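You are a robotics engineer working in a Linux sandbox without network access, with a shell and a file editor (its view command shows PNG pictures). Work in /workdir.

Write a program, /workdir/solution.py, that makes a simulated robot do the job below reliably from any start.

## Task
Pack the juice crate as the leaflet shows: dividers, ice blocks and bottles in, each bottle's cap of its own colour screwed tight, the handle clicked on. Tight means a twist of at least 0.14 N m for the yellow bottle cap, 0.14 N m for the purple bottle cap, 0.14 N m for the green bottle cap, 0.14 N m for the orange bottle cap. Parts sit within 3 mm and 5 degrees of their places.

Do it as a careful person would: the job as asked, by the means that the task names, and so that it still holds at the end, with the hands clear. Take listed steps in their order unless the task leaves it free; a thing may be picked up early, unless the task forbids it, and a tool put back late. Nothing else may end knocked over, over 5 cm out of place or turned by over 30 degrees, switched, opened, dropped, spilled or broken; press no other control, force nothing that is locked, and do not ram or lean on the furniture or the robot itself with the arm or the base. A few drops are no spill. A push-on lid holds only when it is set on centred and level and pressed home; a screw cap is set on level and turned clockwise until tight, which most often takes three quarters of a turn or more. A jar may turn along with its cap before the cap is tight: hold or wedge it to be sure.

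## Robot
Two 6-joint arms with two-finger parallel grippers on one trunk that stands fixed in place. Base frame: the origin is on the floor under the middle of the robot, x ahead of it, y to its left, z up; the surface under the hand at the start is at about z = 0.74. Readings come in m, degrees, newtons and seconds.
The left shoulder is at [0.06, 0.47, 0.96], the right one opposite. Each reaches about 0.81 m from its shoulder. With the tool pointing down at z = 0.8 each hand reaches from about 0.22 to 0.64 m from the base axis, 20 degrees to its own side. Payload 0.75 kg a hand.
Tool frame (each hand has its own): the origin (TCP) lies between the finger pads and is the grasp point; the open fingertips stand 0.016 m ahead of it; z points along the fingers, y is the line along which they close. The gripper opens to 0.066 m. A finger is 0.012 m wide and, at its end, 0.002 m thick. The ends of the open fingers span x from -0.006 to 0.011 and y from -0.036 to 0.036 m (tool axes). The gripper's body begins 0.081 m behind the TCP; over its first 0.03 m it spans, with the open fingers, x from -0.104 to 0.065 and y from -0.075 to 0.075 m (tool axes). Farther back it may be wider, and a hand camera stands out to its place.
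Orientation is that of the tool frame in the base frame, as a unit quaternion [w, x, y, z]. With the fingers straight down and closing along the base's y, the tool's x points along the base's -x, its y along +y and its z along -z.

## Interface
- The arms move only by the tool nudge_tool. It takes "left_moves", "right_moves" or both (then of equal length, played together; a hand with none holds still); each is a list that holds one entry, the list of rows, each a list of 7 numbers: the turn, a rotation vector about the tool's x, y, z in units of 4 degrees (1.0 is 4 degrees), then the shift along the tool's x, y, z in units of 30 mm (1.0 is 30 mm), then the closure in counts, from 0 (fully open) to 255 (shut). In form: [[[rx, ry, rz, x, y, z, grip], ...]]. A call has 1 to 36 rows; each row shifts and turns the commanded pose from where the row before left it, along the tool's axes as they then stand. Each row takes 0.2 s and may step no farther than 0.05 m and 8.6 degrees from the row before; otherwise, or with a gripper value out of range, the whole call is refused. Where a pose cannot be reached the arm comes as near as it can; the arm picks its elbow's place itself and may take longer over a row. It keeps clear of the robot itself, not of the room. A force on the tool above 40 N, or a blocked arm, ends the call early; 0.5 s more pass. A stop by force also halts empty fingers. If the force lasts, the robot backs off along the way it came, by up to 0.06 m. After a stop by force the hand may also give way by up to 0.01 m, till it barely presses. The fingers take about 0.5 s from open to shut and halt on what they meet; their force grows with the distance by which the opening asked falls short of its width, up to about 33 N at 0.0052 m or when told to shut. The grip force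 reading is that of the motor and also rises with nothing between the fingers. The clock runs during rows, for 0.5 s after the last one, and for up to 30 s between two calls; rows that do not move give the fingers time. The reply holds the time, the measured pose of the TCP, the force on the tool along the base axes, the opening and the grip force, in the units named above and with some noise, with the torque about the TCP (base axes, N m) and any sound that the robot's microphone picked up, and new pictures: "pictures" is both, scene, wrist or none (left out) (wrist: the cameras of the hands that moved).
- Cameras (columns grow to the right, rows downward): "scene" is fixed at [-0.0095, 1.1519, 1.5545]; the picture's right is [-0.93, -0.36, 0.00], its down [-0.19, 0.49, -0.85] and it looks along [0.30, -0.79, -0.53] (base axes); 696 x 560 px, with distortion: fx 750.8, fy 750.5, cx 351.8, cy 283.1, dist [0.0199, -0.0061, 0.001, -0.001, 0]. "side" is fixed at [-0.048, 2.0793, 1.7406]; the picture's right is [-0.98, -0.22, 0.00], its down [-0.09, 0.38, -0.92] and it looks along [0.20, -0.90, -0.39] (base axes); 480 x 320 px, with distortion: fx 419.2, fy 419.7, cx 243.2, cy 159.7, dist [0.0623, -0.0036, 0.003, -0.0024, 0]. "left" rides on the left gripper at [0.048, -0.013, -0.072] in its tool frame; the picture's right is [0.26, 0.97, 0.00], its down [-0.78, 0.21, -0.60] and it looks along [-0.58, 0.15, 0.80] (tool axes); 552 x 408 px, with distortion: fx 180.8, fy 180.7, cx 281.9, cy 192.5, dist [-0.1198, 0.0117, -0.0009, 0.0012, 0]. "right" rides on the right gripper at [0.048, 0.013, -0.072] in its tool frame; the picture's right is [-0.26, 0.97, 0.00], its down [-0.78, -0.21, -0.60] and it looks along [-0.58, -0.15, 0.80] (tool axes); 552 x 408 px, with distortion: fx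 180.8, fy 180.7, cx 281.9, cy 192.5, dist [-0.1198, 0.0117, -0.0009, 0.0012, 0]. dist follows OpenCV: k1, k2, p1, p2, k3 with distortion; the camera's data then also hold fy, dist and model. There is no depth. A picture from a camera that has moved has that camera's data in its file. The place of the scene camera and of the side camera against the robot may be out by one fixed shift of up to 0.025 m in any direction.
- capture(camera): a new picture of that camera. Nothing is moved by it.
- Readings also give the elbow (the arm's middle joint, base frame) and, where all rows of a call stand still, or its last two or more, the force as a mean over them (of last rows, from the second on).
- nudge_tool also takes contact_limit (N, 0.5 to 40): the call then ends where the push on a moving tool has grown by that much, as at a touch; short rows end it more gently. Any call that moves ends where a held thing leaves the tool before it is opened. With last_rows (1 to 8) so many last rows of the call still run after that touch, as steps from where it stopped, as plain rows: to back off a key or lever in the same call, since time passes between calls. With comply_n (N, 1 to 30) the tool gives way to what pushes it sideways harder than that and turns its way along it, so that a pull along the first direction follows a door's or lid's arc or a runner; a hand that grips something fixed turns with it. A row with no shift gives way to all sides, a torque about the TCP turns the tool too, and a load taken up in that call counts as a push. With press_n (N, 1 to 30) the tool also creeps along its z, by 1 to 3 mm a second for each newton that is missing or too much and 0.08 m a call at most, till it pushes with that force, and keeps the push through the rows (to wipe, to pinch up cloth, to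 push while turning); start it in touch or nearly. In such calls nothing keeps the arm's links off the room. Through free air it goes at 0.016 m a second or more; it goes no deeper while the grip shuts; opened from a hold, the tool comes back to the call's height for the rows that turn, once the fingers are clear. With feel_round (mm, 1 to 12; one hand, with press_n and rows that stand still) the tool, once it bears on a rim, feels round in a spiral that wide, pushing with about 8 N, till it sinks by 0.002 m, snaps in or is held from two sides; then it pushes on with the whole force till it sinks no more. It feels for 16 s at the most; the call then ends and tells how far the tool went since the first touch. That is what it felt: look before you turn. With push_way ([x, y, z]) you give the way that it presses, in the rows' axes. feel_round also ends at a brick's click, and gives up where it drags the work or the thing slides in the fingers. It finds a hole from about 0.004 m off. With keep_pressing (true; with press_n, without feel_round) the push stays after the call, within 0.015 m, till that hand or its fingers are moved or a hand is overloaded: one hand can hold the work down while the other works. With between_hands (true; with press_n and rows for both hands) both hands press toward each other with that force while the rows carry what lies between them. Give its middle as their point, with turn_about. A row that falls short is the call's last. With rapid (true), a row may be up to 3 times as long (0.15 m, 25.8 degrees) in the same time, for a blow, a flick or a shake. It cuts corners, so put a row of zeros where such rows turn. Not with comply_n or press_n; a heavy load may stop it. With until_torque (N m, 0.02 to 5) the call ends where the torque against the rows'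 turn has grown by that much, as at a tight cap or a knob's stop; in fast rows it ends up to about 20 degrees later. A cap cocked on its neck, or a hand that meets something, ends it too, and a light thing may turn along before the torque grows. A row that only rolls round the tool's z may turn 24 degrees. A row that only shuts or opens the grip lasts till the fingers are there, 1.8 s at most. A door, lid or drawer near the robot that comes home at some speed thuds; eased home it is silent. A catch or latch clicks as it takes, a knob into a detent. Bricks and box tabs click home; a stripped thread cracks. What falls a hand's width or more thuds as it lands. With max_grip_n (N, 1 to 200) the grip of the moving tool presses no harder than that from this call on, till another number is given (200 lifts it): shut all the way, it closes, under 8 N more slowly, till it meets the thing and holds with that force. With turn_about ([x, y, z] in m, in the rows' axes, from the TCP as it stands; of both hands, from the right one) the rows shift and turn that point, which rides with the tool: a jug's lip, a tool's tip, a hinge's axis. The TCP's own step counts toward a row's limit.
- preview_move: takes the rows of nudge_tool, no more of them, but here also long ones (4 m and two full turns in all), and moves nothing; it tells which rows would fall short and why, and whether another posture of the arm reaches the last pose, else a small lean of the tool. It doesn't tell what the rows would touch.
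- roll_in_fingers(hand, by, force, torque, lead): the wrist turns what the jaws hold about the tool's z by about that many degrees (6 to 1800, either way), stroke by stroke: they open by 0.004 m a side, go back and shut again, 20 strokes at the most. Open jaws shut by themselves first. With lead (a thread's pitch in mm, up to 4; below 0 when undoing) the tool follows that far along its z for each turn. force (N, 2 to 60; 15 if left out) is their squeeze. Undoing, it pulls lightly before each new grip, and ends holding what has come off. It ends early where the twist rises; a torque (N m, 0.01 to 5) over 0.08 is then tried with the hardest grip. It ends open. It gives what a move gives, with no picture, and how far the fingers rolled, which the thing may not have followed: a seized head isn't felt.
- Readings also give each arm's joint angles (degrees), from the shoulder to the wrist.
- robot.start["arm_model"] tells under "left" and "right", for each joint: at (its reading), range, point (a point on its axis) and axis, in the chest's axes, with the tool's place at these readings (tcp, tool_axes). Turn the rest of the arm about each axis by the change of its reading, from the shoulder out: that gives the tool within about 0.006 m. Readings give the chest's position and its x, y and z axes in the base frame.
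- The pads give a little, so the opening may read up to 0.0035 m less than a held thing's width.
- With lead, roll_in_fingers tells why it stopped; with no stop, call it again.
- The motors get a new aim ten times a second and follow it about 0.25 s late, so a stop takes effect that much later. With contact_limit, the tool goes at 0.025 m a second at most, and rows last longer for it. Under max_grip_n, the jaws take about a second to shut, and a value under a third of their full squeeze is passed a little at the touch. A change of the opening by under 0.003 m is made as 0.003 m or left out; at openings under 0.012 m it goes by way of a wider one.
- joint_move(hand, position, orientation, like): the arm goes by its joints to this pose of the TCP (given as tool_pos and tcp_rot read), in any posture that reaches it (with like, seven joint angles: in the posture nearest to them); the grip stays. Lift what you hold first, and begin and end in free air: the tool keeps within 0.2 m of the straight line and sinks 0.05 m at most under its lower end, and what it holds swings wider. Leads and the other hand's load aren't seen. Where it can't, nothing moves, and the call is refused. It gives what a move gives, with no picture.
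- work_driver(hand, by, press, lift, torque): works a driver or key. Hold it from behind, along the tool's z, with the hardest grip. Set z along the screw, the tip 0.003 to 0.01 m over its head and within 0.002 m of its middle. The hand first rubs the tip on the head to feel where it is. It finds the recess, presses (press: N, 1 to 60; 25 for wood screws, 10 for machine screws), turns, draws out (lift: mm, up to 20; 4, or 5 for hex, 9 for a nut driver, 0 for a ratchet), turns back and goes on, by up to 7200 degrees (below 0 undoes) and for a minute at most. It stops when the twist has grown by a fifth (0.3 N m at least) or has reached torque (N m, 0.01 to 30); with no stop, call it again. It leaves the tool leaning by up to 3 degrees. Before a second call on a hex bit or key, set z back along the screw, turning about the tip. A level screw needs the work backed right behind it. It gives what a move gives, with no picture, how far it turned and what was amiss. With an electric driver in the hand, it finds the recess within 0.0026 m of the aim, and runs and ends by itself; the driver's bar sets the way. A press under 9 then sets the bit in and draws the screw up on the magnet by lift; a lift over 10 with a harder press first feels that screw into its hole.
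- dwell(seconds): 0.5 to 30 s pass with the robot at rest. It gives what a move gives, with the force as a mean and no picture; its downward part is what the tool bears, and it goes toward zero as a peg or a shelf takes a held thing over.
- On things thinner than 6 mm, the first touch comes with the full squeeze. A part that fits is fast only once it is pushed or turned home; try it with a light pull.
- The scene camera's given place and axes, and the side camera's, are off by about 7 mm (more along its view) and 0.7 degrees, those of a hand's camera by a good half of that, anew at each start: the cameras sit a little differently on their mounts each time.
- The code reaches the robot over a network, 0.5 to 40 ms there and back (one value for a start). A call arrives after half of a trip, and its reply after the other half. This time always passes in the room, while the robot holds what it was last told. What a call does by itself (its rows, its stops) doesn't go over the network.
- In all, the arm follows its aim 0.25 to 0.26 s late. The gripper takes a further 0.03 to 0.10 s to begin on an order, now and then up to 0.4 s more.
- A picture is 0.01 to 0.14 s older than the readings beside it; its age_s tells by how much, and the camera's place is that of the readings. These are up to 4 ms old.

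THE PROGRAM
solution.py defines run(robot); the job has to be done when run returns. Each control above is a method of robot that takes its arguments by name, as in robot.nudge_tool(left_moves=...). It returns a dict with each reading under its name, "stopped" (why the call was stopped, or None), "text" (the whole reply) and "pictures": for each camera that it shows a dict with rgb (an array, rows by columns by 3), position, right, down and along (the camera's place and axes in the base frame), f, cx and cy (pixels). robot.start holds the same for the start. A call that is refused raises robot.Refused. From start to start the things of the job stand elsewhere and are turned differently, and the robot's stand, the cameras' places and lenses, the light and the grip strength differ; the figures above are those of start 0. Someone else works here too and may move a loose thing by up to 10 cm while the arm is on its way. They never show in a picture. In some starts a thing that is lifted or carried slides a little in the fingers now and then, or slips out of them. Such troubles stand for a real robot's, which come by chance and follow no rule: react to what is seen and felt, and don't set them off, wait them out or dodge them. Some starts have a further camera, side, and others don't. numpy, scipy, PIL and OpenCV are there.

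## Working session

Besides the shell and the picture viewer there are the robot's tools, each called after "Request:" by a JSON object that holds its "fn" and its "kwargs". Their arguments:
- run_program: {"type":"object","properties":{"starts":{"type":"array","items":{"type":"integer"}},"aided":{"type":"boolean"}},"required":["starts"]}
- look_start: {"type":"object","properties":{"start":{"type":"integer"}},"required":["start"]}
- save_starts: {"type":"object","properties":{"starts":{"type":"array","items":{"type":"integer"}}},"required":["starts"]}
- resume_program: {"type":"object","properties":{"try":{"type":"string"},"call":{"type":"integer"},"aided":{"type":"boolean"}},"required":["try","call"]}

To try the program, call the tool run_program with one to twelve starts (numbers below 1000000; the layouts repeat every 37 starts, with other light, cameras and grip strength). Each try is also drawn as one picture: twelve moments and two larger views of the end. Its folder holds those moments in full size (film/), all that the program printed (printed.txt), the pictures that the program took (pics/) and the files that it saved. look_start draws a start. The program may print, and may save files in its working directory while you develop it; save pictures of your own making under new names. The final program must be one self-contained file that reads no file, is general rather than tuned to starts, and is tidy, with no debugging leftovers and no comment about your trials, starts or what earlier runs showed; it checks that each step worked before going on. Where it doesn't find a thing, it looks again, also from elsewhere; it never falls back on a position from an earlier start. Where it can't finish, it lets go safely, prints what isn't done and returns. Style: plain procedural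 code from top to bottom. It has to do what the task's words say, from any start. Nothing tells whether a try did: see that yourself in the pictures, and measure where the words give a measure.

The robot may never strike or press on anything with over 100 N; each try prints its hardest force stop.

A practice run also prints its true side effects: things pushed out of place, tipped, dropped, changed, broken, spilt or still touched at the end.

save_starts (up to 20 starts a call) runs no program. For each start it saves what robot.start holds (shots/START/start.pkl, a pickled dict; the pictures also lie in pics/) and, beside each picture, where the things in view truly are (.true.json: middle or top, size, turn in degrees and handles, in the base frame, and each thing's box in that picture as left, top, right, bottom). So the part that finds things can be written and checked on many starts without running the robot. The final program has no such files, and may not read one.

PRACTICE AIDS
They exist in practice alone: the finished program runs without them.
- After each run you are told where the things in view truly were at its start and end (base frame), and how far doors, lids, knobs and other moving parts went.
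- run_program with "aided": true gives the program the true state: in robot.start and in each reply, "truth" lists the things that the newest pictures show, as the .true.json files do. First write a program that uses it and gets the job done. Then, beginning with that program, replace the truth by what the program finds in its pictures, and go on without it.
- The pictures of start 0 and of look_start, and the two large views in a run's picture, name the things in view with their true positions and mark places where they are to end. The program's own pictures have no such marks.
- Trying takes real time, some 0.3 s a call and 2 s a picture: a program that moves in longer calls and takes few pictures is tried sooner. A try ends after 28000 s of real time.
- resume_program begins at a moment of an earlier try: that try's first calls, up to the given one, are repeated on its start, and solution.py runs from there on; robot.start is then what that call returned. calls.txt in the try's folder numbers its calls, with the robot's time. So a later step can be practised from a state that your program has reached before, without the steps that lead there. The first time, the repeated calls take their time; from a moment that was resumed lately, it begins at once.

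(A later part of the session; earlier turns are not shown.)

Request:
{"fn": "run_program", "kwargs": {"starts": [10,12,17], "aided": true}}

```text
start 10: the program ran to its end; ended at 283 s after 99 calls; force stops 0; side effects: none; picture: runs/019_start10/film.png
truly, at the start (base frame, m): juice crate middle [0.479, 0.003, 0.78], turned -41.0 degrees; short divider middle [0.514, 0.265, 0.775], turned -91.0 degrees; short divider middle [0.556, 0.265, 0.775], turned -91.0 degrees; long divider middle [0.598, 0.264, 0.775], turned -91.0 degrees; ice block middle [0.303, 0.466, 0.792], turned -16.0 degrees; ice block middle [0.428, 0.283, 0.792], turned 78.0 degrees; lemon juice bottle middle [0.512, -0.457, 0.8], turned -70.0 degrees; beetroot juice bottle middle [0.337, -0.471, 0.8], turned 75.0 degrees; apple juice bottle middle [0.54, -0.223, 0.8], turned -149.0 degrees; carrot juice bottle middle [0.343, -0.178, 0.8], turned 6.0 degrees; yellow bottle cap middle [0.386, 0.177, 0.748], turned 130.0 degrees; purple bottle cap middle [0.396, -0.247, 0.748], turned 14.0 degrees; green bottle cap middle [0.306, 0.082, 0.748], turned -43.0 degrees; orange bottle cap middle [0.542, -0.312, 0.748], turned 141.0 degrees; carrying handle middle [0.454, 0.448, 0.804], turned 38.0 degrees; divider rack middle [0.556, 0.265, 0.751], turned -91.0 degrees
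truly, at the end (base frame, m): juice crate middle [0.479, 0.003, 0.78], turned -41.0 degrees; short divider middle [0.514, 0.265, 0.775], turned -91.0 degrees; short divider middle [0.556, 0.265, 0.775], turned -91.0 degrees; long divider middle [0.598, 0.264, 0.775], turned -91.0 degrees; ice block middle [0.303, 0.466, 0.792], turned -16.0 degrees; ice block middle [0.379, 0.294, 0.792], turned 118.0 degrees; lemon juice bottle middle [0.51, -0.457, 0.8], turned -70.0 degrees; beetroot juice bottle middle [0.337, -0.471, 0.8], turned 75.0 degrees; apple juice bottle middle [0.54, -0.223, 0.8], turned -149.0 degrees; carrot juice bottle middle [0.343, -0.178, 0.8], turned 6.0 degrees; yellow bottle cap middle [0.386, 0.177, 0.748], turned 130.0 degrees; purple bottle cap middle [0.396, -0.247, 0.748], turned 14.0 degrees; green bottle cap middle [0.306, 0.082, 0.748], turned -43.0 degrees; orange bottle cap middle [0.542, -0.312, 0.748], turned 141.0 degrees; carrying handle middle [0.431, 0.429, 0.798], turned 101.0 degrees; divider rack middle [0.556, 0.265, 0.751], turned -91.0 degrees
calls 101 wall 241

start 12: the program ran to its end; ended at 318 s after 112 calls; force stops 0; side effects: none; picture: runs/019_start12/film.png
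truly, at the start (base frame, m): juice crate middle [0.477, 0.037, 0.78], turned 89.0 degrees; short divider middle [0.526, 0.312, 0.775], turned -98.0 degrees; short divider middle [0.567, 0.306, 0.775], turned -98.0 degrees; long divider middle [0.609, 0.301, 0.775], turned -98.0 degrees; ice block middle [0.403, 0.309, 0.792], turned 117.0 degrees; ice block middle [0.307, 0.36, 0.792], turned 168.0 degrees; lemon juice bottle middle [0.535, -0.225, 0.8], turned 92.0 degrees; beetroot juice bottle middle [0.357, -0.175, 0.8], turned 93.0 degrees; apple juice bottle middle [0.719, -0.284, 0.8], turned 125.0 degrees; carrot juice bottle middle [0.443, -0.411, 0.8], turned -78.0 degrees; yellow bottle cap middle [0.3, 0.187, 0.748], turned -88.0 degrees; purple bottle cap middle [0.587, 0.044, 0.748], turned -100.0 degrees; green bottle cap middle [0.432, 0.231, 0.748], turned -4.0 degrees; orange bottle cap middle [0.349, 0.025, 0.748], turned -113.0 degrees; carrying handle middle [0.495, 0.43, 0.804], turned -2.0 degrees
truly, at the end (base frame, m): juice crate middle [0.477, 0.037, 0.78], turned 89.0 degrees; short divider middle [0.528, 0.312, 0.775], turned -98.0 degrees; short divider middle [0.568, 0.306, 0.775], turned -98.0 degrees; long divider middle [0.609, 0.3, 0.775], turned -98.0 degrees; ice block middle [0.427, 0.255, 0.763], turned 44.0 degrees; ice block middle [0.307, 0.36, 0.792], turned 168.0 degrees; lemon juice bottle middle [0.452, -0.257, 0.8], turned -57.0 degrees; beetroot juice bottle middle [0.332, -0.375, 0.8], turned 154.0 degrees; apple juice bottle middle [0.719, -0.284, 0.8], turned 125.0 degrees; carrot juice bottle middle [0.443, -0.411, 0.8], turned -78.0 degrees; yellow bottle cap middle [0.3, 0.187, 0.748], turned -88.0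 degrees; purple bottle cap middle [0.587, 0.044, 0.748], turned -100.0 degrees; green bottle cap middle [0.392, 0.196, 0.748], turned 16.0 degrees; orange bottle cap middle [0.349, 0.025, 0.748], turned -113.0 degrees; carrying handle middle [0.466, 0.402, 0.793], turned 18.0 degrees; divider rack middle [0.568, 0.306, 0.751], turned -98.0 degrees
calls 114 wall 265

start 17: the program ran to its end; ended at 307 s after 97 calls; force stops 0; side effects: none; picture: runs/019_start17/film.png
truly, at the start (base frame, m): juice crate middle [0.456, -0.032, 0.78], turned 75.0 degrees; short divider middle [0.391, 0.224, 0.775], turned -109.0 degrees; short divider middle [0.431, 0.21, 0.775], turned -109.0 degrees; long divider middle [0.471, 0.196, 0.775], turned -109.0 degrees; ice block middle [0.284, 0.216, 0.792], turned -88.0 degrees; ice block middle [0.309, 0.296, 0.792], turned -72.0 degrees; lemon juice bottle middle [0.377, -0.286, 0.8], turned 62.0 degrees; beetroot juice bottle middle [0.528, -0.459, 0.8], turned 168.0 degrees; apple juice bottle middle [0.289, -0.52, 0.8], turned 145.0 degrees; carrot juice bottle middle [0.476, -0.321, 0.8], turned -165.0 degrees; yellow bottle cap middle [0.3, -0.077, 0.748], turned 23.0 degrees; purple bottle cap middle [0.294, -0.315, 0.748], turned 4.0 degrees; green bottle cap middle [0.29, -0.215, 0.748], turned 39.0 degrees; orange bottle cap middle [0.463, -0.231, 0.748], turned -96.0 degrees; carrying handle middle [0.37, 0.418, 0.804], turned 31.0 degrees; divider rack middle [0.431, 0.21, 0.751], turned -109.0 degrees
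truly, at the end (base frame, m): juice crate middle [0.456, -0.032, 0.78], turned 75.0 degrees; short divider middle [0.388, 0.219, 0.775], turned -109.0 degrees; short divider middle [0.431, 0.21, 0.775], turned -109.0 degrees; long divider middle [0.471, 0.196, 0.775], turned -109.0 degrees; ice block middle [0.284, 0.216, 0.792], turned -88.0 degrees; ice block middle [0.449, 0.308, 0.763], turned 126.0 degrees; lemon juice bottle middle [0.408, -0.344, 0.769], turned 149.0 degrees; beetroot juice bottle middle [0.528, -0.459, 0.8], turned 168.0 degrees; apple juice bottle middle [0.289, -0.52, 0.8], turned 145.0 degrees; carrot juice bottle middle [0.48, -0.321, 0.8], turned -167.0 degrees; yellow bottle cap middle [0.3, -0.077, 0.748], turned 23.0 degrees; purple bottle cap middle [0.294, -0.315, 0.748], turned 4.0 degrees; green bottle cap middle [0.29, -0.215, 0.748], turned 39.0 degrees; orange bottle cap middle [0.463, -0.231, 0.748], turned -96.0 degrees; carrying handle middle [0.426, 0.414, 0.752], turned -157.0 degrees; divider rack middle [0.431, 0.21, 0.751], turned -109.0 degrees
calls 99 wall 255
```

```bash
cd /workdir/dev; for d in ../runs/019*; do echo == $d; sed -n '/TOPPLED/,$p' $d/notes.txt | grep -E "TOPP|STOOD|TROUBLE|found|aside|recheck|gone|put down" | cut -c1-115 | uniq -f2 ; done
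```

```text
== ../runs/019_start10
22 67s TOPPLED first ice block
35 112s found first ice block [380.9 298.4 766.6] None 1.11 93.2 was [360.8 280.7]
35 112s aside first ice block left 9.38 [0.33 0.28] ['handle']
35 112s aside handle left 4.49 [0.47 0.48] []
45 139s put down handle [0.2 0.6 -1.2] 0.136
47 142s aside first ice block left 1.99 [0.38 0.30] []
58 169s put down first ice block [3.7 -0.2 0.7] 0.608
60 171s STOOD first ice block 0.927 0
67 185s TROUBLE in topple the yellow bottle has slipped out
70 191s found yellow bottle [511.3 -460.8 740.0] None 1.03 0 was [512.2 -459.5]
70 191s STOOD yellow bottle 0.989 0
84 220s TOPPLED handle
97 268s found handle [267.0 388.9 790.8] None 0.649 89.9 was [465.8 400.4]
97 268s aside handle left 16.2 [0.47 0.42] ['first ice block']
97 268s aside first ice block left 8.94 [0.45 0.21] ['handle']
97 268s aside handle left 20.6 [0.38 -0.11] ['first ice block']
97 268s TROUBLE there is no way to set the first ice block aside
97 268s aside handle left 16.2 [0.47 0.42] ['first ice block']
97 268s aside first ice block left 8.94 [0.45 0.21] ['handle']
97 268s aside handle left 20.6 [0.38 -0.11] ['first ice block']
97 268s TROUBLE there is no way to set the first ice block aside
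97 268s aside handle left 16.2 [0.47 0.42] ['first ice block']
97 268s aside first ice block left 8.94 [0.45 0.21] ['handle']
97 268s aside handle left 20.6 [0.38 -0.11] ['first ice block']
97 268s TROUBLE there is no way to set the first ice block aside
97 268s aside handle left 16.2 [0.47 0.42] ['first ice block']
97 268s aside first ice block left 8.94 [0.45 0.21] ['handle']
97 268s aside handle left 20.6 [0.38 -0.11] ['first ice block']
97 268s TROUBLE there is no way to set the first ice block aside
97 268s aside handle left 16.2 [0.47 0.42] ['first ice block']
97 268s aside first ice block left 8.94 [0.45 0.21] ['handle']
97 268s aside handle left 20.6 [0.38 -0.11] ['first ice block']
97 268s TROUBLE there is no way to set the first ice block aside
== ../runs/019_start12
22 66s TOPPLED first ice block
23 74s gone [('green cap', '0.00 0.00 24')]
24 78s found first ice block [403.4 280.8 740.0] None 1.02 0 was [419.4 338.5]
24 78s found green cap [388.4 195.0 740.0] None 0.982 0 was [428.8 230.9]
24 78s STOOD first ice block 0.961 0
34 98s TOPPLED yellow bottle
42 127s gone [('first ice block', '0.11 0.38 67')]
46 140s found first ice block [403.5 280.4 740.0] None 1.04 0 was [405.0 277.4]
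47 144s found yellow bottle [395.9 -178.2 794.6] None 0.978 109 was [463.3 -273.0]
47 144s aside yellow bottle right 4.82 [0.36 -0.30] []
49 156s turn rechecked yellow bottle 172
49 156s TROUBLE the yellow bottle is not where it was
50 158s aside yellow bottle right 9.27 [0.45 -0.26] ['purple bottle']
50 158s aside purple bottle right 2.29 [0.33 -0.38] []
58 177s put down purple bottle [-0.4 2.6 -0.6] 0.287
60 181s aside yellow bottle right 3.75 [0.45 -0.26] []
68 204s put down yellow bottle [-1.0 0.0 0.5] 0.186
70 207s STOOD yellow bottle 0.919 0
84 234s TOPPLED handle
90 253s gone [('first ice block', '0.04 0.42 68')]
97 279s found handle [430.1 453.7 747.9] None 1.11 78.4 was [449.7 428.1]
97 279s aside handle left 12.9 [0.47 0.42] []
106 304s gone [('green cap', '0.00 0.00 17')]
107 307s put down handle [0.74 0.78 0.98] 0.623
109 310s gone [('yellow bottle', '0.00 0.00 14'), ('handle', '0.05 0.27 45')]
109 310s STOOD handle 0.0481 0
== ../runs/019_start17
22 71s TOPPLED first ice block
36 121s found first ice block [488.9 352.1 759.4] None 1.17 89.3 was [493.4 367.9]
36 121s TROUBLE there is no way to set the first ice block aside
46 146s TOPPLED yellow bottle
59 191s found yellow bottle [416.0 -309.2 794.6] None 0.726 117 was [374.0 -407.5]
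59 191s TROUBLE there is no way to set the yellow bottle aside
69 222s TOPPLED handle
82 272s found handle [391.2 480.2 757.8] None 0.871 99.6 was [417.5 444.8]
82 272s aside handle left 11.2 [0.42 0.45] []
92 297s put down handle [-0.5 0.7 1.8] 0.697
94 300s STOOD handle 0.178 0
```

```bash
cd /workdir/dev; cat build.sh; wc -l src/*; ls ../runs | tail -30
```

```text
#!/bin/bash
# usage: build.sh [test file]  -> /workdir/solution.py (development build)
cd /workdir/dev; cat src/[1-8]*.py $1 src/99_dev.py > /workdir/solution.py; python -m py_compile /workdir/solution.py
   119 src/10_geom.py
   127 src/15_shapes.py
   187 src/20_see.py
   472 src/25_things.py
   187 src/30_arms.py
    96 src/40_survey.py
   330 src/50_plan.py
   285 src/60_moves.py
   319 src/70_job.py
    84 src/80_run.py
    43 src/99_dev.py
  2249 total
013_start0
014_start1
014_start2
014_start4
014_start9
015_start1
015_start2
015_start4
015_start9
016_start10
016_start3
016_start5
016_start6
016_start7
016_start8
017_start11
017_start12
017_start13
017_start14
017_start15
017_start16
017_start17
017_start5
018_start10
018_start12
018_start14
018_start17
019_start10
019_start12
019_start17
```

```bash
cd /workdir/dev; cat src/10_geom.py src/15_shapes.py src/20_see.py
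```

```text
"""Packs the juice crate: dividers, ice blocks, bottles, caps and handle.

The hand cameras find every part by its colour and measure it by fitting a model to its edges. The same
fits calibrate the arms as they go. Lengths are in metres and angles in degrees; a pose is a 4 x 4 matrix.
"""
from itertools import product

import cv2
import numpy as np
from scipy.linalg import block_diag
from scipy.ndimage import map_coordinates
from scipy.spatial.transform import Rotation

TABLE = 0.74
AHEAD, ACROSS, UP = np.eye(3)

HANDS = {}      # by name: what is known of each arm
THINGS = {}     # by name: what is known of each part
WORLD = {}      # the robot, the table, and the covariance of all estimates


class Trouble(Exception):
    """A step has not worked."""


# ---------------------------------------------------------------- poses

def pose(position=(0, 0, 0), rotation=None):
    matrix = np.eye(4)
    matrix[:3, 3] = position
    if rotation is not None:
        matrix[:3, :3] = rotation
    return matrix


def turn(axis, degrees):
    return cv2.Rodrigues(np.asarray(axis, float) * np.radians(degrees))[0]


def rotvec(rotation):
    return Rotation.from_matrix(rotation).as_rotvec()


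def standing(x, y, yaw, z=TABLE):
    return pose((x, y, z), turn(UP, yaw))


def pointing(heading, tilt):
    """The turn of a tool that points down, but for a tilt toward the heading."""
    return turn(UP, heading) @ turn(ACROSS, 180 - tilt)


def raised(poses, height):
    return pose((0, 0, height)) @ poses


def inverse(matrix):
    return np.linalg.inv(matrix)


def apply(matrix, points):
    return np.asarray(points, float) @ matrix[:3, :3].T + matrix[:3, 3]


def carried(poses, points):
    """Points as they lie at each of many poses."""
    return points @ np.swapaxes(poses[..., :3, :3], -1, -2) + poses[..., None, :3, 3]


def twisted(twist):
    """The pose for a turn (radians) and a shift, given as six numbers."""
    return pose(twist[3:], cv2.Rodrigues(np.array(twist[:3], float))[0])


def twist_of(matrix):
    return np.concatenate([rotvec(matrix[:3, :3]), matrix[:3, 3]])


def apart(first, second):
    """The distance and the angle between two poses."""
    twist = twist_of(inverse(first) @ second)
    return np.linalg.norm(twist[3:]), np.degrees(np.linalg.norm(twist[:3]))


def yaw_of(matrix):
    return np.degrees(np.arctan2(matrix[1, 0], matrix[0, 0]))


def tilt_of(matrix):
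    return np.degrees(np.arccos(np.clip(matrix[2, 2], -1, 1)))


def upright(matrix, z=TABLE):
    return standing(*matrix[:2, 3], yaw_of(matrix), z)


def wrap(angle, period=360.0):
    return (angle + period / 2) % period - period / 2


def unit(vectors):
    return vectors / np.maximum(np.linalg.norm(vectors, axis=-1, keepdims=True), 1e-12)


def ramp(values, low, high):
    return np.clip((values - low) / (high - low), 0, 1)


def spread(degrees, millimetres):
    """The covariance of a pose, from the standard deviations of its turn and its shift."""
    return np.diag(np.concatenate([np.radians(np.ones(3) * degrees), np.ones(3) * millimetres * 1e-3]) ** 2)


def respread(covariance, frame):
    """The covariance of a pose, told for a frame that rides on it."""
    rotation = frame[:3, :3].T
    carry = np.block([[rotation, np.zeros((3, 3))], [rotation @ np.cross(np.eye(3), frame[:3, 3]).T, rotation]])
    return carry @ covariance @ carry.T


# ---------------------------------------------------------------- shapes, given in millimetres

def ring(half_x, half_y, radius, z, centre=(0, 0), steps=4):
    """The outline of a rounded rectangle."""
    angles = (np.arange(4 * steps) + 0.5) * np.pi / 2 / steps
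    ways = np.c_[np.cos(angles), np.sin(angles)]
    corners = np.sign(ways) * [half_x - radius, half_y - radius]
    outline = corners + ways * radius * 2 / (1 + np.cos(np.pi / 4 / steps)) + centre
    return np.c_[outline, np.full(len(outline), z)]


def rectangle(xs, ys, z):
    return ring(np.ptp(xs) / 2, np.ptp(ys) / 2, 0, z, (np.mean(xs), np.mean(ys)), 1)


def loft(rings, colour):
    """A convex solid through rings that lie one over the other."""
    here = np.array(rings) * 1e-3
    onward = np.roll(here, -1, 1)
    sides = unit(np.cross(onward[:-1] - here[:-1] + onward[1:] - here[1:],
                          here[1:] - here[:-1] + onward[1:] - onward[:-1]))
    lid = np.tile(UP, (1, here.shape[1], 1))
    faces = np.concatenate([-lid, sides, lid])
    edges = np.concatenate([np.stack([here, onward, faces[:-1], faces[1:]], 2).reshape(-1, 4, 3),
                            np.stack([here[:-1], here[1:], np.roll(sides, 1, 1), sides], 2).reshape(-1, 4, 3)])
    corners = here.reshape(-1, 3)
    normals = np.vstack([sides.reshape(-1, 3), UP, -UP])
    centre = (corners.min(0) + corners.max(0)) / 2
    return dict(normals=normals, offsets=(corners @ normals.T).max(0), edges=edges, colour=colour,
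                centre=centre, radius=np.linalg.norm(corners - centre, axis=1).max())


def box(xs, ys, zs, colour):
    return loft([rectangle(xs, ys, z) for z in zs], colour)


def cylinder(radius, zs, colour, centre=(0, 0), steps=6):
    return loft([ring(radius, radius, radius, z, centre, steps) for z in zs], colour)


def square(profile, colour):
    return loft([ring(half, half, radius, z) for half, radius, z in profile], colour)


def placed(solid, frame):
    """A solid moved to a frame."""
    normals, edges = solid['normals'] @ frame[:3, :3].T, solid['edges'] @ frame[:3, :3].T
    edges[:, :2] += frame[:3, 3]
    return dict(solid, normals=normals, offsets=solid['offsets'] + normals @ frame[:3, 3], edges=edges,
                centre=apply(frame, solid['centre']))


def shape(solids, spacing=0.003):
    """Solids, with points all along their edges."""
    edges = np.concatenate([solid['edges'] for solid in solids])
    owners = np.concatenate([np.full(len(solid['edges']), i) for i, solid in enumerate(solids)])
    lengths = np.linalg.norm(edges[:, 1] - edges[:, 0], axis=1)
    counts = np.maximum(1, np.round(lengths / spacing)).astype(int)
    share = np.concatenate([(np.arange(n) + 0.5) / n for n in counts])[:, None]
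    start, end, first, second = np.repeat(edges, counts, 0).transpose(1, 0, 2)
    return dict(solids=solids, points=start + share * (end - start), tangents=unit(end - start), first=first,
                second=second, lengths=np.repeat(lengths / counts, counts), owners=np.repeat(owners, counts))


def crate_solids():
    solids = [box((-87.2, 87.2), (-58.6, 58.6), (0, 8), 'wood')]
    for side in (-1, 1):
        liner = (side * 54.6, side * 58.6)
        solids += [box((-93.2, 93.2), (side * 58.6, side * 64.6), (0, 66), 'wood'),
                   box((side * 87.2, side * 93.2), (-58.6, 58.6), (0, 66), 'wood'),
                   box((side * 93.2, side * 115.3), (-13.8, 13.8), (0, 66), 'wood'),
                   cylinder(4, (66, 80), 'steel', (side * 104, 0), 2),
                   box((-25.5, 25.5), liner, (8, 66), 'wood')]
        for end in (-1, 1):
            solids += [box((end * 31.5, end * 87.2), liner, (8, 66), 'wood'),
                       box((side * 83.2, side * 87.2), (end * 3, end * 54.6), (8, 66), 'wood')]
    return solids


def divider_solids(cuts, slot):
    """A board with slots between every other pair of cuts; slot is the range of heights left standing there."""
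    return [box(cuts[i:i + 2], (-2.55, 2.55), slot if i % 2 else (0, 58), 'teal') for i in range(len(cuts) - 1)]


def rack_solids():
    ridges = [box((-50, 50), (side * near, side * far), (6, 21.5), 'wood')
              for side in (-1, 1) for near, far in ((3.5, 38.5), (45.5, 62.3))]
    return [box((-50, 50), (-62.3, 62.3), (0, 6), 'wood')] + ridges


def ice_solids():
    return [square(((22, 8.5, 0), (23.5, 10, 2), (23.5, 10, 92.6), (18.7, 5.2, 97.2)), 'blue'),
            cylinder(8.1, (97.2, 103.3), 'white', steps=4)]


def bottle_solids(colour):
    body = ((21.8, 9.3, 0), (24, 9.7, 3), (24, 9.7, 90.2), (22.7, 10, 95.9), (20.3, 11.8, 101.3), (16.2, 16.1, 104.4))
    neck = ((16.1, 104.4), (16.1, 119.3), (15, 121.8))
    return [square(body, colour), loft([ring(radius, radius, radius, z, steps=6) for radius, z in neck], 'white')]


def handle_solids():
    solids = [box((-115, 115), (-10.8, 10.8), (110.2, 128), 'wood')]
    for side in (-104, 104):
        solids += [cylinder(9.8, (16, 110.2), 'wood', (side, 0)), cylinder(12, (0, 16), 'steel', (side, 0))]
    return solids


def finger_solids(width):
    """Both fingers in the tool's frame."""
    solids = []
    for side in (-1, 1):
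        def section(xs, ys, z):
            return rectangle(xs, side * (np.array(ys) + width * 500), z)
        knuckle = section((-20.65, 18.33), (5.32, 25.35), -36)
        bulge = cylinder(10.11, sorted(-side * (np.array([7.92, 26.92]) + width * 500)), 'dark', (16.79, -49.34), 5)
        solids += [loft([knuckle, section((-1.54, 8.18), (0, 1.94), 16.04)], 'dark'),
                   loft([section((-27.32, 18.33), (7.31, 25.35), -54.58), knuckle], 'dark'),
                   loft([section((-19.25, 18.57), (7.92, 27.44), z) for z in (-69.57, -54.58)], 'dark'),
                   placed(bulge, pose(rotation=turn(AHEAD, 90)))]
    return solids



def hand_solids(width):
    return finger_solids(width) + [box((-110, 68), (-78, 78), (-240, -67), 'dark')]

# ---------------------------------------------------------------- pictures

# Hue, its half range and the least saturation of each colour.
COLOURS = dict(wood=(31, 9, 0.36), orange=(24, 8, 0.36), yellow=(51, 10, 0.36), green=(85, 18, 0.2),
               teal=(172, 24, 0.16), blue=(209, 14, 0.3), purple=(-33, 24, 0.15))


def develop(picture, tint, camera):
    """A picture made ready for measuring."""
    view = {key: picture[key] for key in ('f', 'fy', 'cx', 'cy', 'dist')}
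    view['rgb'] = picture['rgb'].astype(np.float32) / tint.astype(np.float32)
    view['hsv'] = cv2.split(cv2.cvtColor(cv2.GaussianBlur(view['rgb'], (0, 0), 0.6), cv2.COLOR_RGB2HSV))
    view.update(maps={}, camera=camera, hand=None, free=np.ones(view['rgb'].shape[:2], bool))
    return view


def colour_map(view, colour):
    """How much each pixel looks like a colour, from 0 to 1."""
    if colour not in view['maps']:
        hue, saturation, value = view['hsv']
        if colour == 'white':
            result = ramp(saturation, 0.3, 0.15) * ramp(value, 15, 30)
        elif colour == 'dark':
            result = ramp(value, 105, 70) * ramp(saturation, 0.35, 0.2)
        else:
            middle, half_range, pale = COLOURS[colour]
            result = (ramp(np.abs(wrap(hue - middle)), half_range * 1.6, half_range)
                      * ramp(saturation, pale * 0.55, pale * 1.1) * ramp(value, 10, 20))
        view['maps'][colour] = result.astype(np.float32)
    return view['maps'][colour]


def project(view, points):
    """Pixels of points, and whether they are in the picture."""
    local = (points - view['camera'][:3, 3]) @ view['camera'][:3, :3]
    depth = np.maximum(local[:, 2], 1e-3)
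    x, y = local[:, 0] / depth, local[:, 1] / depth
    k1, k2, p1, p2, k3 = view['dist']
    r2 = np.minimum(x * x + y * y, 9.0)
    gain = 1 + r2 * (k1 + r2 * (k2 + r2 * k3))
    u = view['f'] * (x * gain + 2 * p1 * x * y + p2 * (r2 + 2 * x * x)) + view['cx']
    v = view['fy'] * (y * gain + p1 * (r2 + 2 * y * y) + 2 * p2 * x * y) + view['cy']
    rows, columns = view['free'].shape
    inside = (local[:, 2] > 0.01) & (r2 < 4.5) & (u > 3) & (v > 3) & (u < columns - 4) & (v < rows - 4)
    return np.c_[u, v], inside


def in_sight(view, points, free=None):
    """Pixels of points, and whether they are in the picture and not behind the hand."""
    pixels, inside = project(view, points)
    columns, rows = np.round(pixels * inside[:, None]).astype(int).T
    return pixels, inside & (view['free'] if free is None else free)[rows, columns]


def pixel_slopes(view, points):
    """How the pixels of points change as the points move: n x 2 x 3."""
    pixels = project(view, points)[0]
    return np.stack([(project(view, points + step)[0] - pixels) / 1e-5 for step in np.eye(3) * 1e-5], 2)


def sample(image, pixels):
    pixels = np.asarray(pixels, np.float32)
    return cv2.remap(image, pixels[..., 0], pixels[..., 1], cv2.INTER_LINEAR, borderMode=cv2.BORDER_REPLICATE)


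def silhouette(view, things, margin):
    """The pixels that things cover, with a margin."""
    mask = np.zeros(view['free'].shape, np.uint8)
    for thing in things:
        points = apply(thing['pose'], thing['shape']['points'])
        pixels, inside = project(view, points)
        ahead = unit(points - view['camera'][:3, 3]) @ view['camera'][:3, 2] > 0.33
        for owner in np.unique(thing['shape']['owners'][inside]):
            corners = pixels[ahead & (thing['shape']['owners'] == owner)].astype(np.int32)
            cv2.fillConvexPoly(mask, cv2.convexHull(corners), 1)
    return cv2.dilate(mask, np.ones((2 * margin + 1,) * 2)) > 0


def cast(origin, targets, things):
    """Rays from origin through targets: where each first meets a thing (1 is its target), with colour and normal."""
    reach = np.full(len(targets), np.inf)
    colours = np.full(len(targets), 'none', object)
    normals = np.zeros((len(targets), 3))
    for thing in things:
        rotation = thing['pose'][:3, :3]
        start = (origin - thing['pose'][:3, 3]) @ rotation
        ways = (targets - origin) @ rotation
        units = unit(ways)
        for solid in thing['shape']['solids']:
            offset = solid['centre'] - start
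            near = np.flatnonzero(offset @ offset - (units @ offset) ** 2 < solid['radius'] ** 2)
            if not len(near):
                continue
            rates = ways[near] @ solid['normals'].T
            crossings = (solid['offsets'] - solid['normals'] @ start) / np.where(rates == 0, 1e-12, rates)
            entries = np.where(rates < 0, crossings, -np.inf)
            entry, leaving = entries.max(1), np.where(rates < 0, np.inf, crossings).min(1)
            met = (entry < leaving) & (entry > 0) & (entry < reach[near])
            rays = near[met]
            reach[rays], colours[rays] = entry[met], solid['colour']
            normals[rays] = solid['normals'][entries[met].argmax(1)] @ rotation.T
    return reach, colours, normals


def visible_edges(view, thing, scenery):
    """Points on the edges that a thing should show in a picture, with the colours to either side."""
    model, rotation = thing['shape'], thing['pose'][:3, :3]
    eye = view['camera'][:3, 3]
    points = apply(thing['pose'], model['points'])
    sight = unit(points - eye) @ rotation
    first, second = -np.sum(model['first'] * sight, 1), -np.sum(model['second'] * sight, 1)
    crease = (np.minimum(first, second) > 0) & (np.sum(model['first'] * model['second'], 1) < 0.5)
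    chosen = np.flatnonzero((first * second < 0) | crease)
    chosen = chosen[in_sight(view, points[chosen])[1]]
    if len(chosen) < 3:
        return None
    points = points[chosen]
    across = unit(np.cross(sight[chosen], model['tangents'][chosen]))
    across *= np.sign(np.sum(across * (model['first'] + model['second'])[chosen], 1) + 1e-9)[:, None]
    across = across @ rotation.T
    distance = np.linalg.norm(points - eye, axis=1)
    aside = across * (distance * 1.2 / view['f'])[:, None]
    reach, colours, normals = cast(eye, np.concatenate([points, points - aside, points + aside]), scenery)
    reach, colours, normals = reach.reshape(3, -1), colours.reshape(3, -1), normals.reshape(3, -1, 3)
    gap = np.abs(np.minimum(reach[1], 9) - np.minimum(reach[2], 9)) * distance
    shows = (colours[1] != colours[2]) | (np.sum(normals[1] * normals[2], 1) < 0.6) | (gap > 0.03)
    keep = shows & ((1 - reach[0]) * distance < 0.0005) & (colours[1] != 'steel')
    keep &= np.isin(colours[1], [solid['colour'] for solid in model['solids']])
    if keep.sum() < 3:
        return None
    facing = np.sum(normals[1] * unit(eye - points), 1)
    return dict(index=chosen[keep], across=across[keep], inner=colours[1][keep], outer=colours[2][keep],
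                clearness=0.15 + 0.85 * ramp(facing[keep], 0.2, 0.4))


def likeness(view, colours, pixels):
    """How much each row of pixels looks like its colour, from 0 to 1."""
    result = np.zeros(pixels.shape[:2], np.float32)
    for colour in set(colours) - {'none', 'steel'}:
        rows = colours == colour
        result[rows] = sample(colour_map(view, colour), pixels[rows])
    return result


def find_edges(view, thing, edges, search):
    """Look across each expected edge for the real one, up to search pixels away."""
    model = thing['shape']
    points = apply(thing['pose'], model['points'][edges['index']])
    pixels, slopes = project(view, points)[0], pixel_slopes(view, points)
    along = np.einsum('nij,nj->ni', slopes, model['tangents'][edges['index']] @ thing['pose'][:3, :3].T)
    size = np.minimum(np.linalg.norm(along, axis=1) * model['lengths'][edges['index']] / 3, 1)
    along = unit(along)
    normal = np.c_[-along[:, 1], along[:, 0]]
    normal *= np.sign(np.einsum('ni,nij,nj->n', normal, slopes, edges['across']))[:, None]
    offsets = np.arange(-round(2 * search) - 5, round(2 * search) + 6) / 2
    line = pixels[:, None] + offsets[None, :, None] * normal[:, None]
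    profile = sum(sample(view['rgb'], line + along[:, None] * side) for side in (-1, 0, 1)) / 3
    change = np.linalg.norm(profile[:, 3:] + profile[:, 2:-1] - profile[:, 1:-2] - profile[:, :-3], axis=2)
    change = (change[:, 1:] + change[:, :-1]) / 4
    before, middle, after = change[:, 2:-4], change[:, 3:-3], change[:, 4:-2]
    inner, outer = likeness(view, edges['inner'], line), likeness(view, edges['outer'], line)
    within, beyond = slice(1, -9), slice(9, -1)
    plain = (edges['inner'] == edges['outer']) | (edges['inner'] == 'white') & (edges['outer'] == 'none')
    fall = np.maximum(inner[:, within] - inner[:, beyond], 0)
    rise = np.maximum(outer[:, beyond] - outer[:, within], 0) * inner[:, within]
    shading = 0.5 * inner[:, within] * inner[:, beyond] * (search <= 3)
    strength = middle / (middle + 0.12 * profile[:, 5:-5].mean(2) + 5)
    score = np.where(plain[:, None], shading, np.maximum(fall, rise)) * strength
    score *= (middle >= before) * (middle > after) * np.exp(-0.5 * (offsets[5:-5] / search) ** 2)
    score *= sample(view['free'].astype(np.uint8), line[:, 5:-5])
    rows, best = np.arange(len(points)), score.argmax(1)
    before, middle, after = before[rows, best], middle[rows, best], after[rows, best]
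    found = score[rows, best] > 0.1
    shift = offsets[5:-5][best] + 0.25 * (after - before) / np.maximum(2 * middle - before - after, 1e-6)
    weight = found * np.minimum(score[rows, best] * 2.5, 1) * size * np.where(plain, 0.4, 1)
    return dict(thing=thing, index=edges['index'], normal=normal, target=np.sum(normal * pixels, 1) + shift * found,
                counts=size * ~plain * edges['clearness'], weight=weight, search=search,
                filled=np.where(edges['inner'] == 'white', outer.max(1), inner[:, offsets < 0].max(1)))


def edge_errors(view, match):
    """Distances in pixels from the found edges, the points, and how the distances grow as the points move."""
    points = apply(match['thing']['pose'], match['thing']['shape']['points'][match['index']])
    errors = np.sum(match['normal'] * project(view, points)[0], 1) - match['target']
    return errors, points, np.einsum('ni,nij->nj', match['normal'], pixel_slopes(view, points))
```

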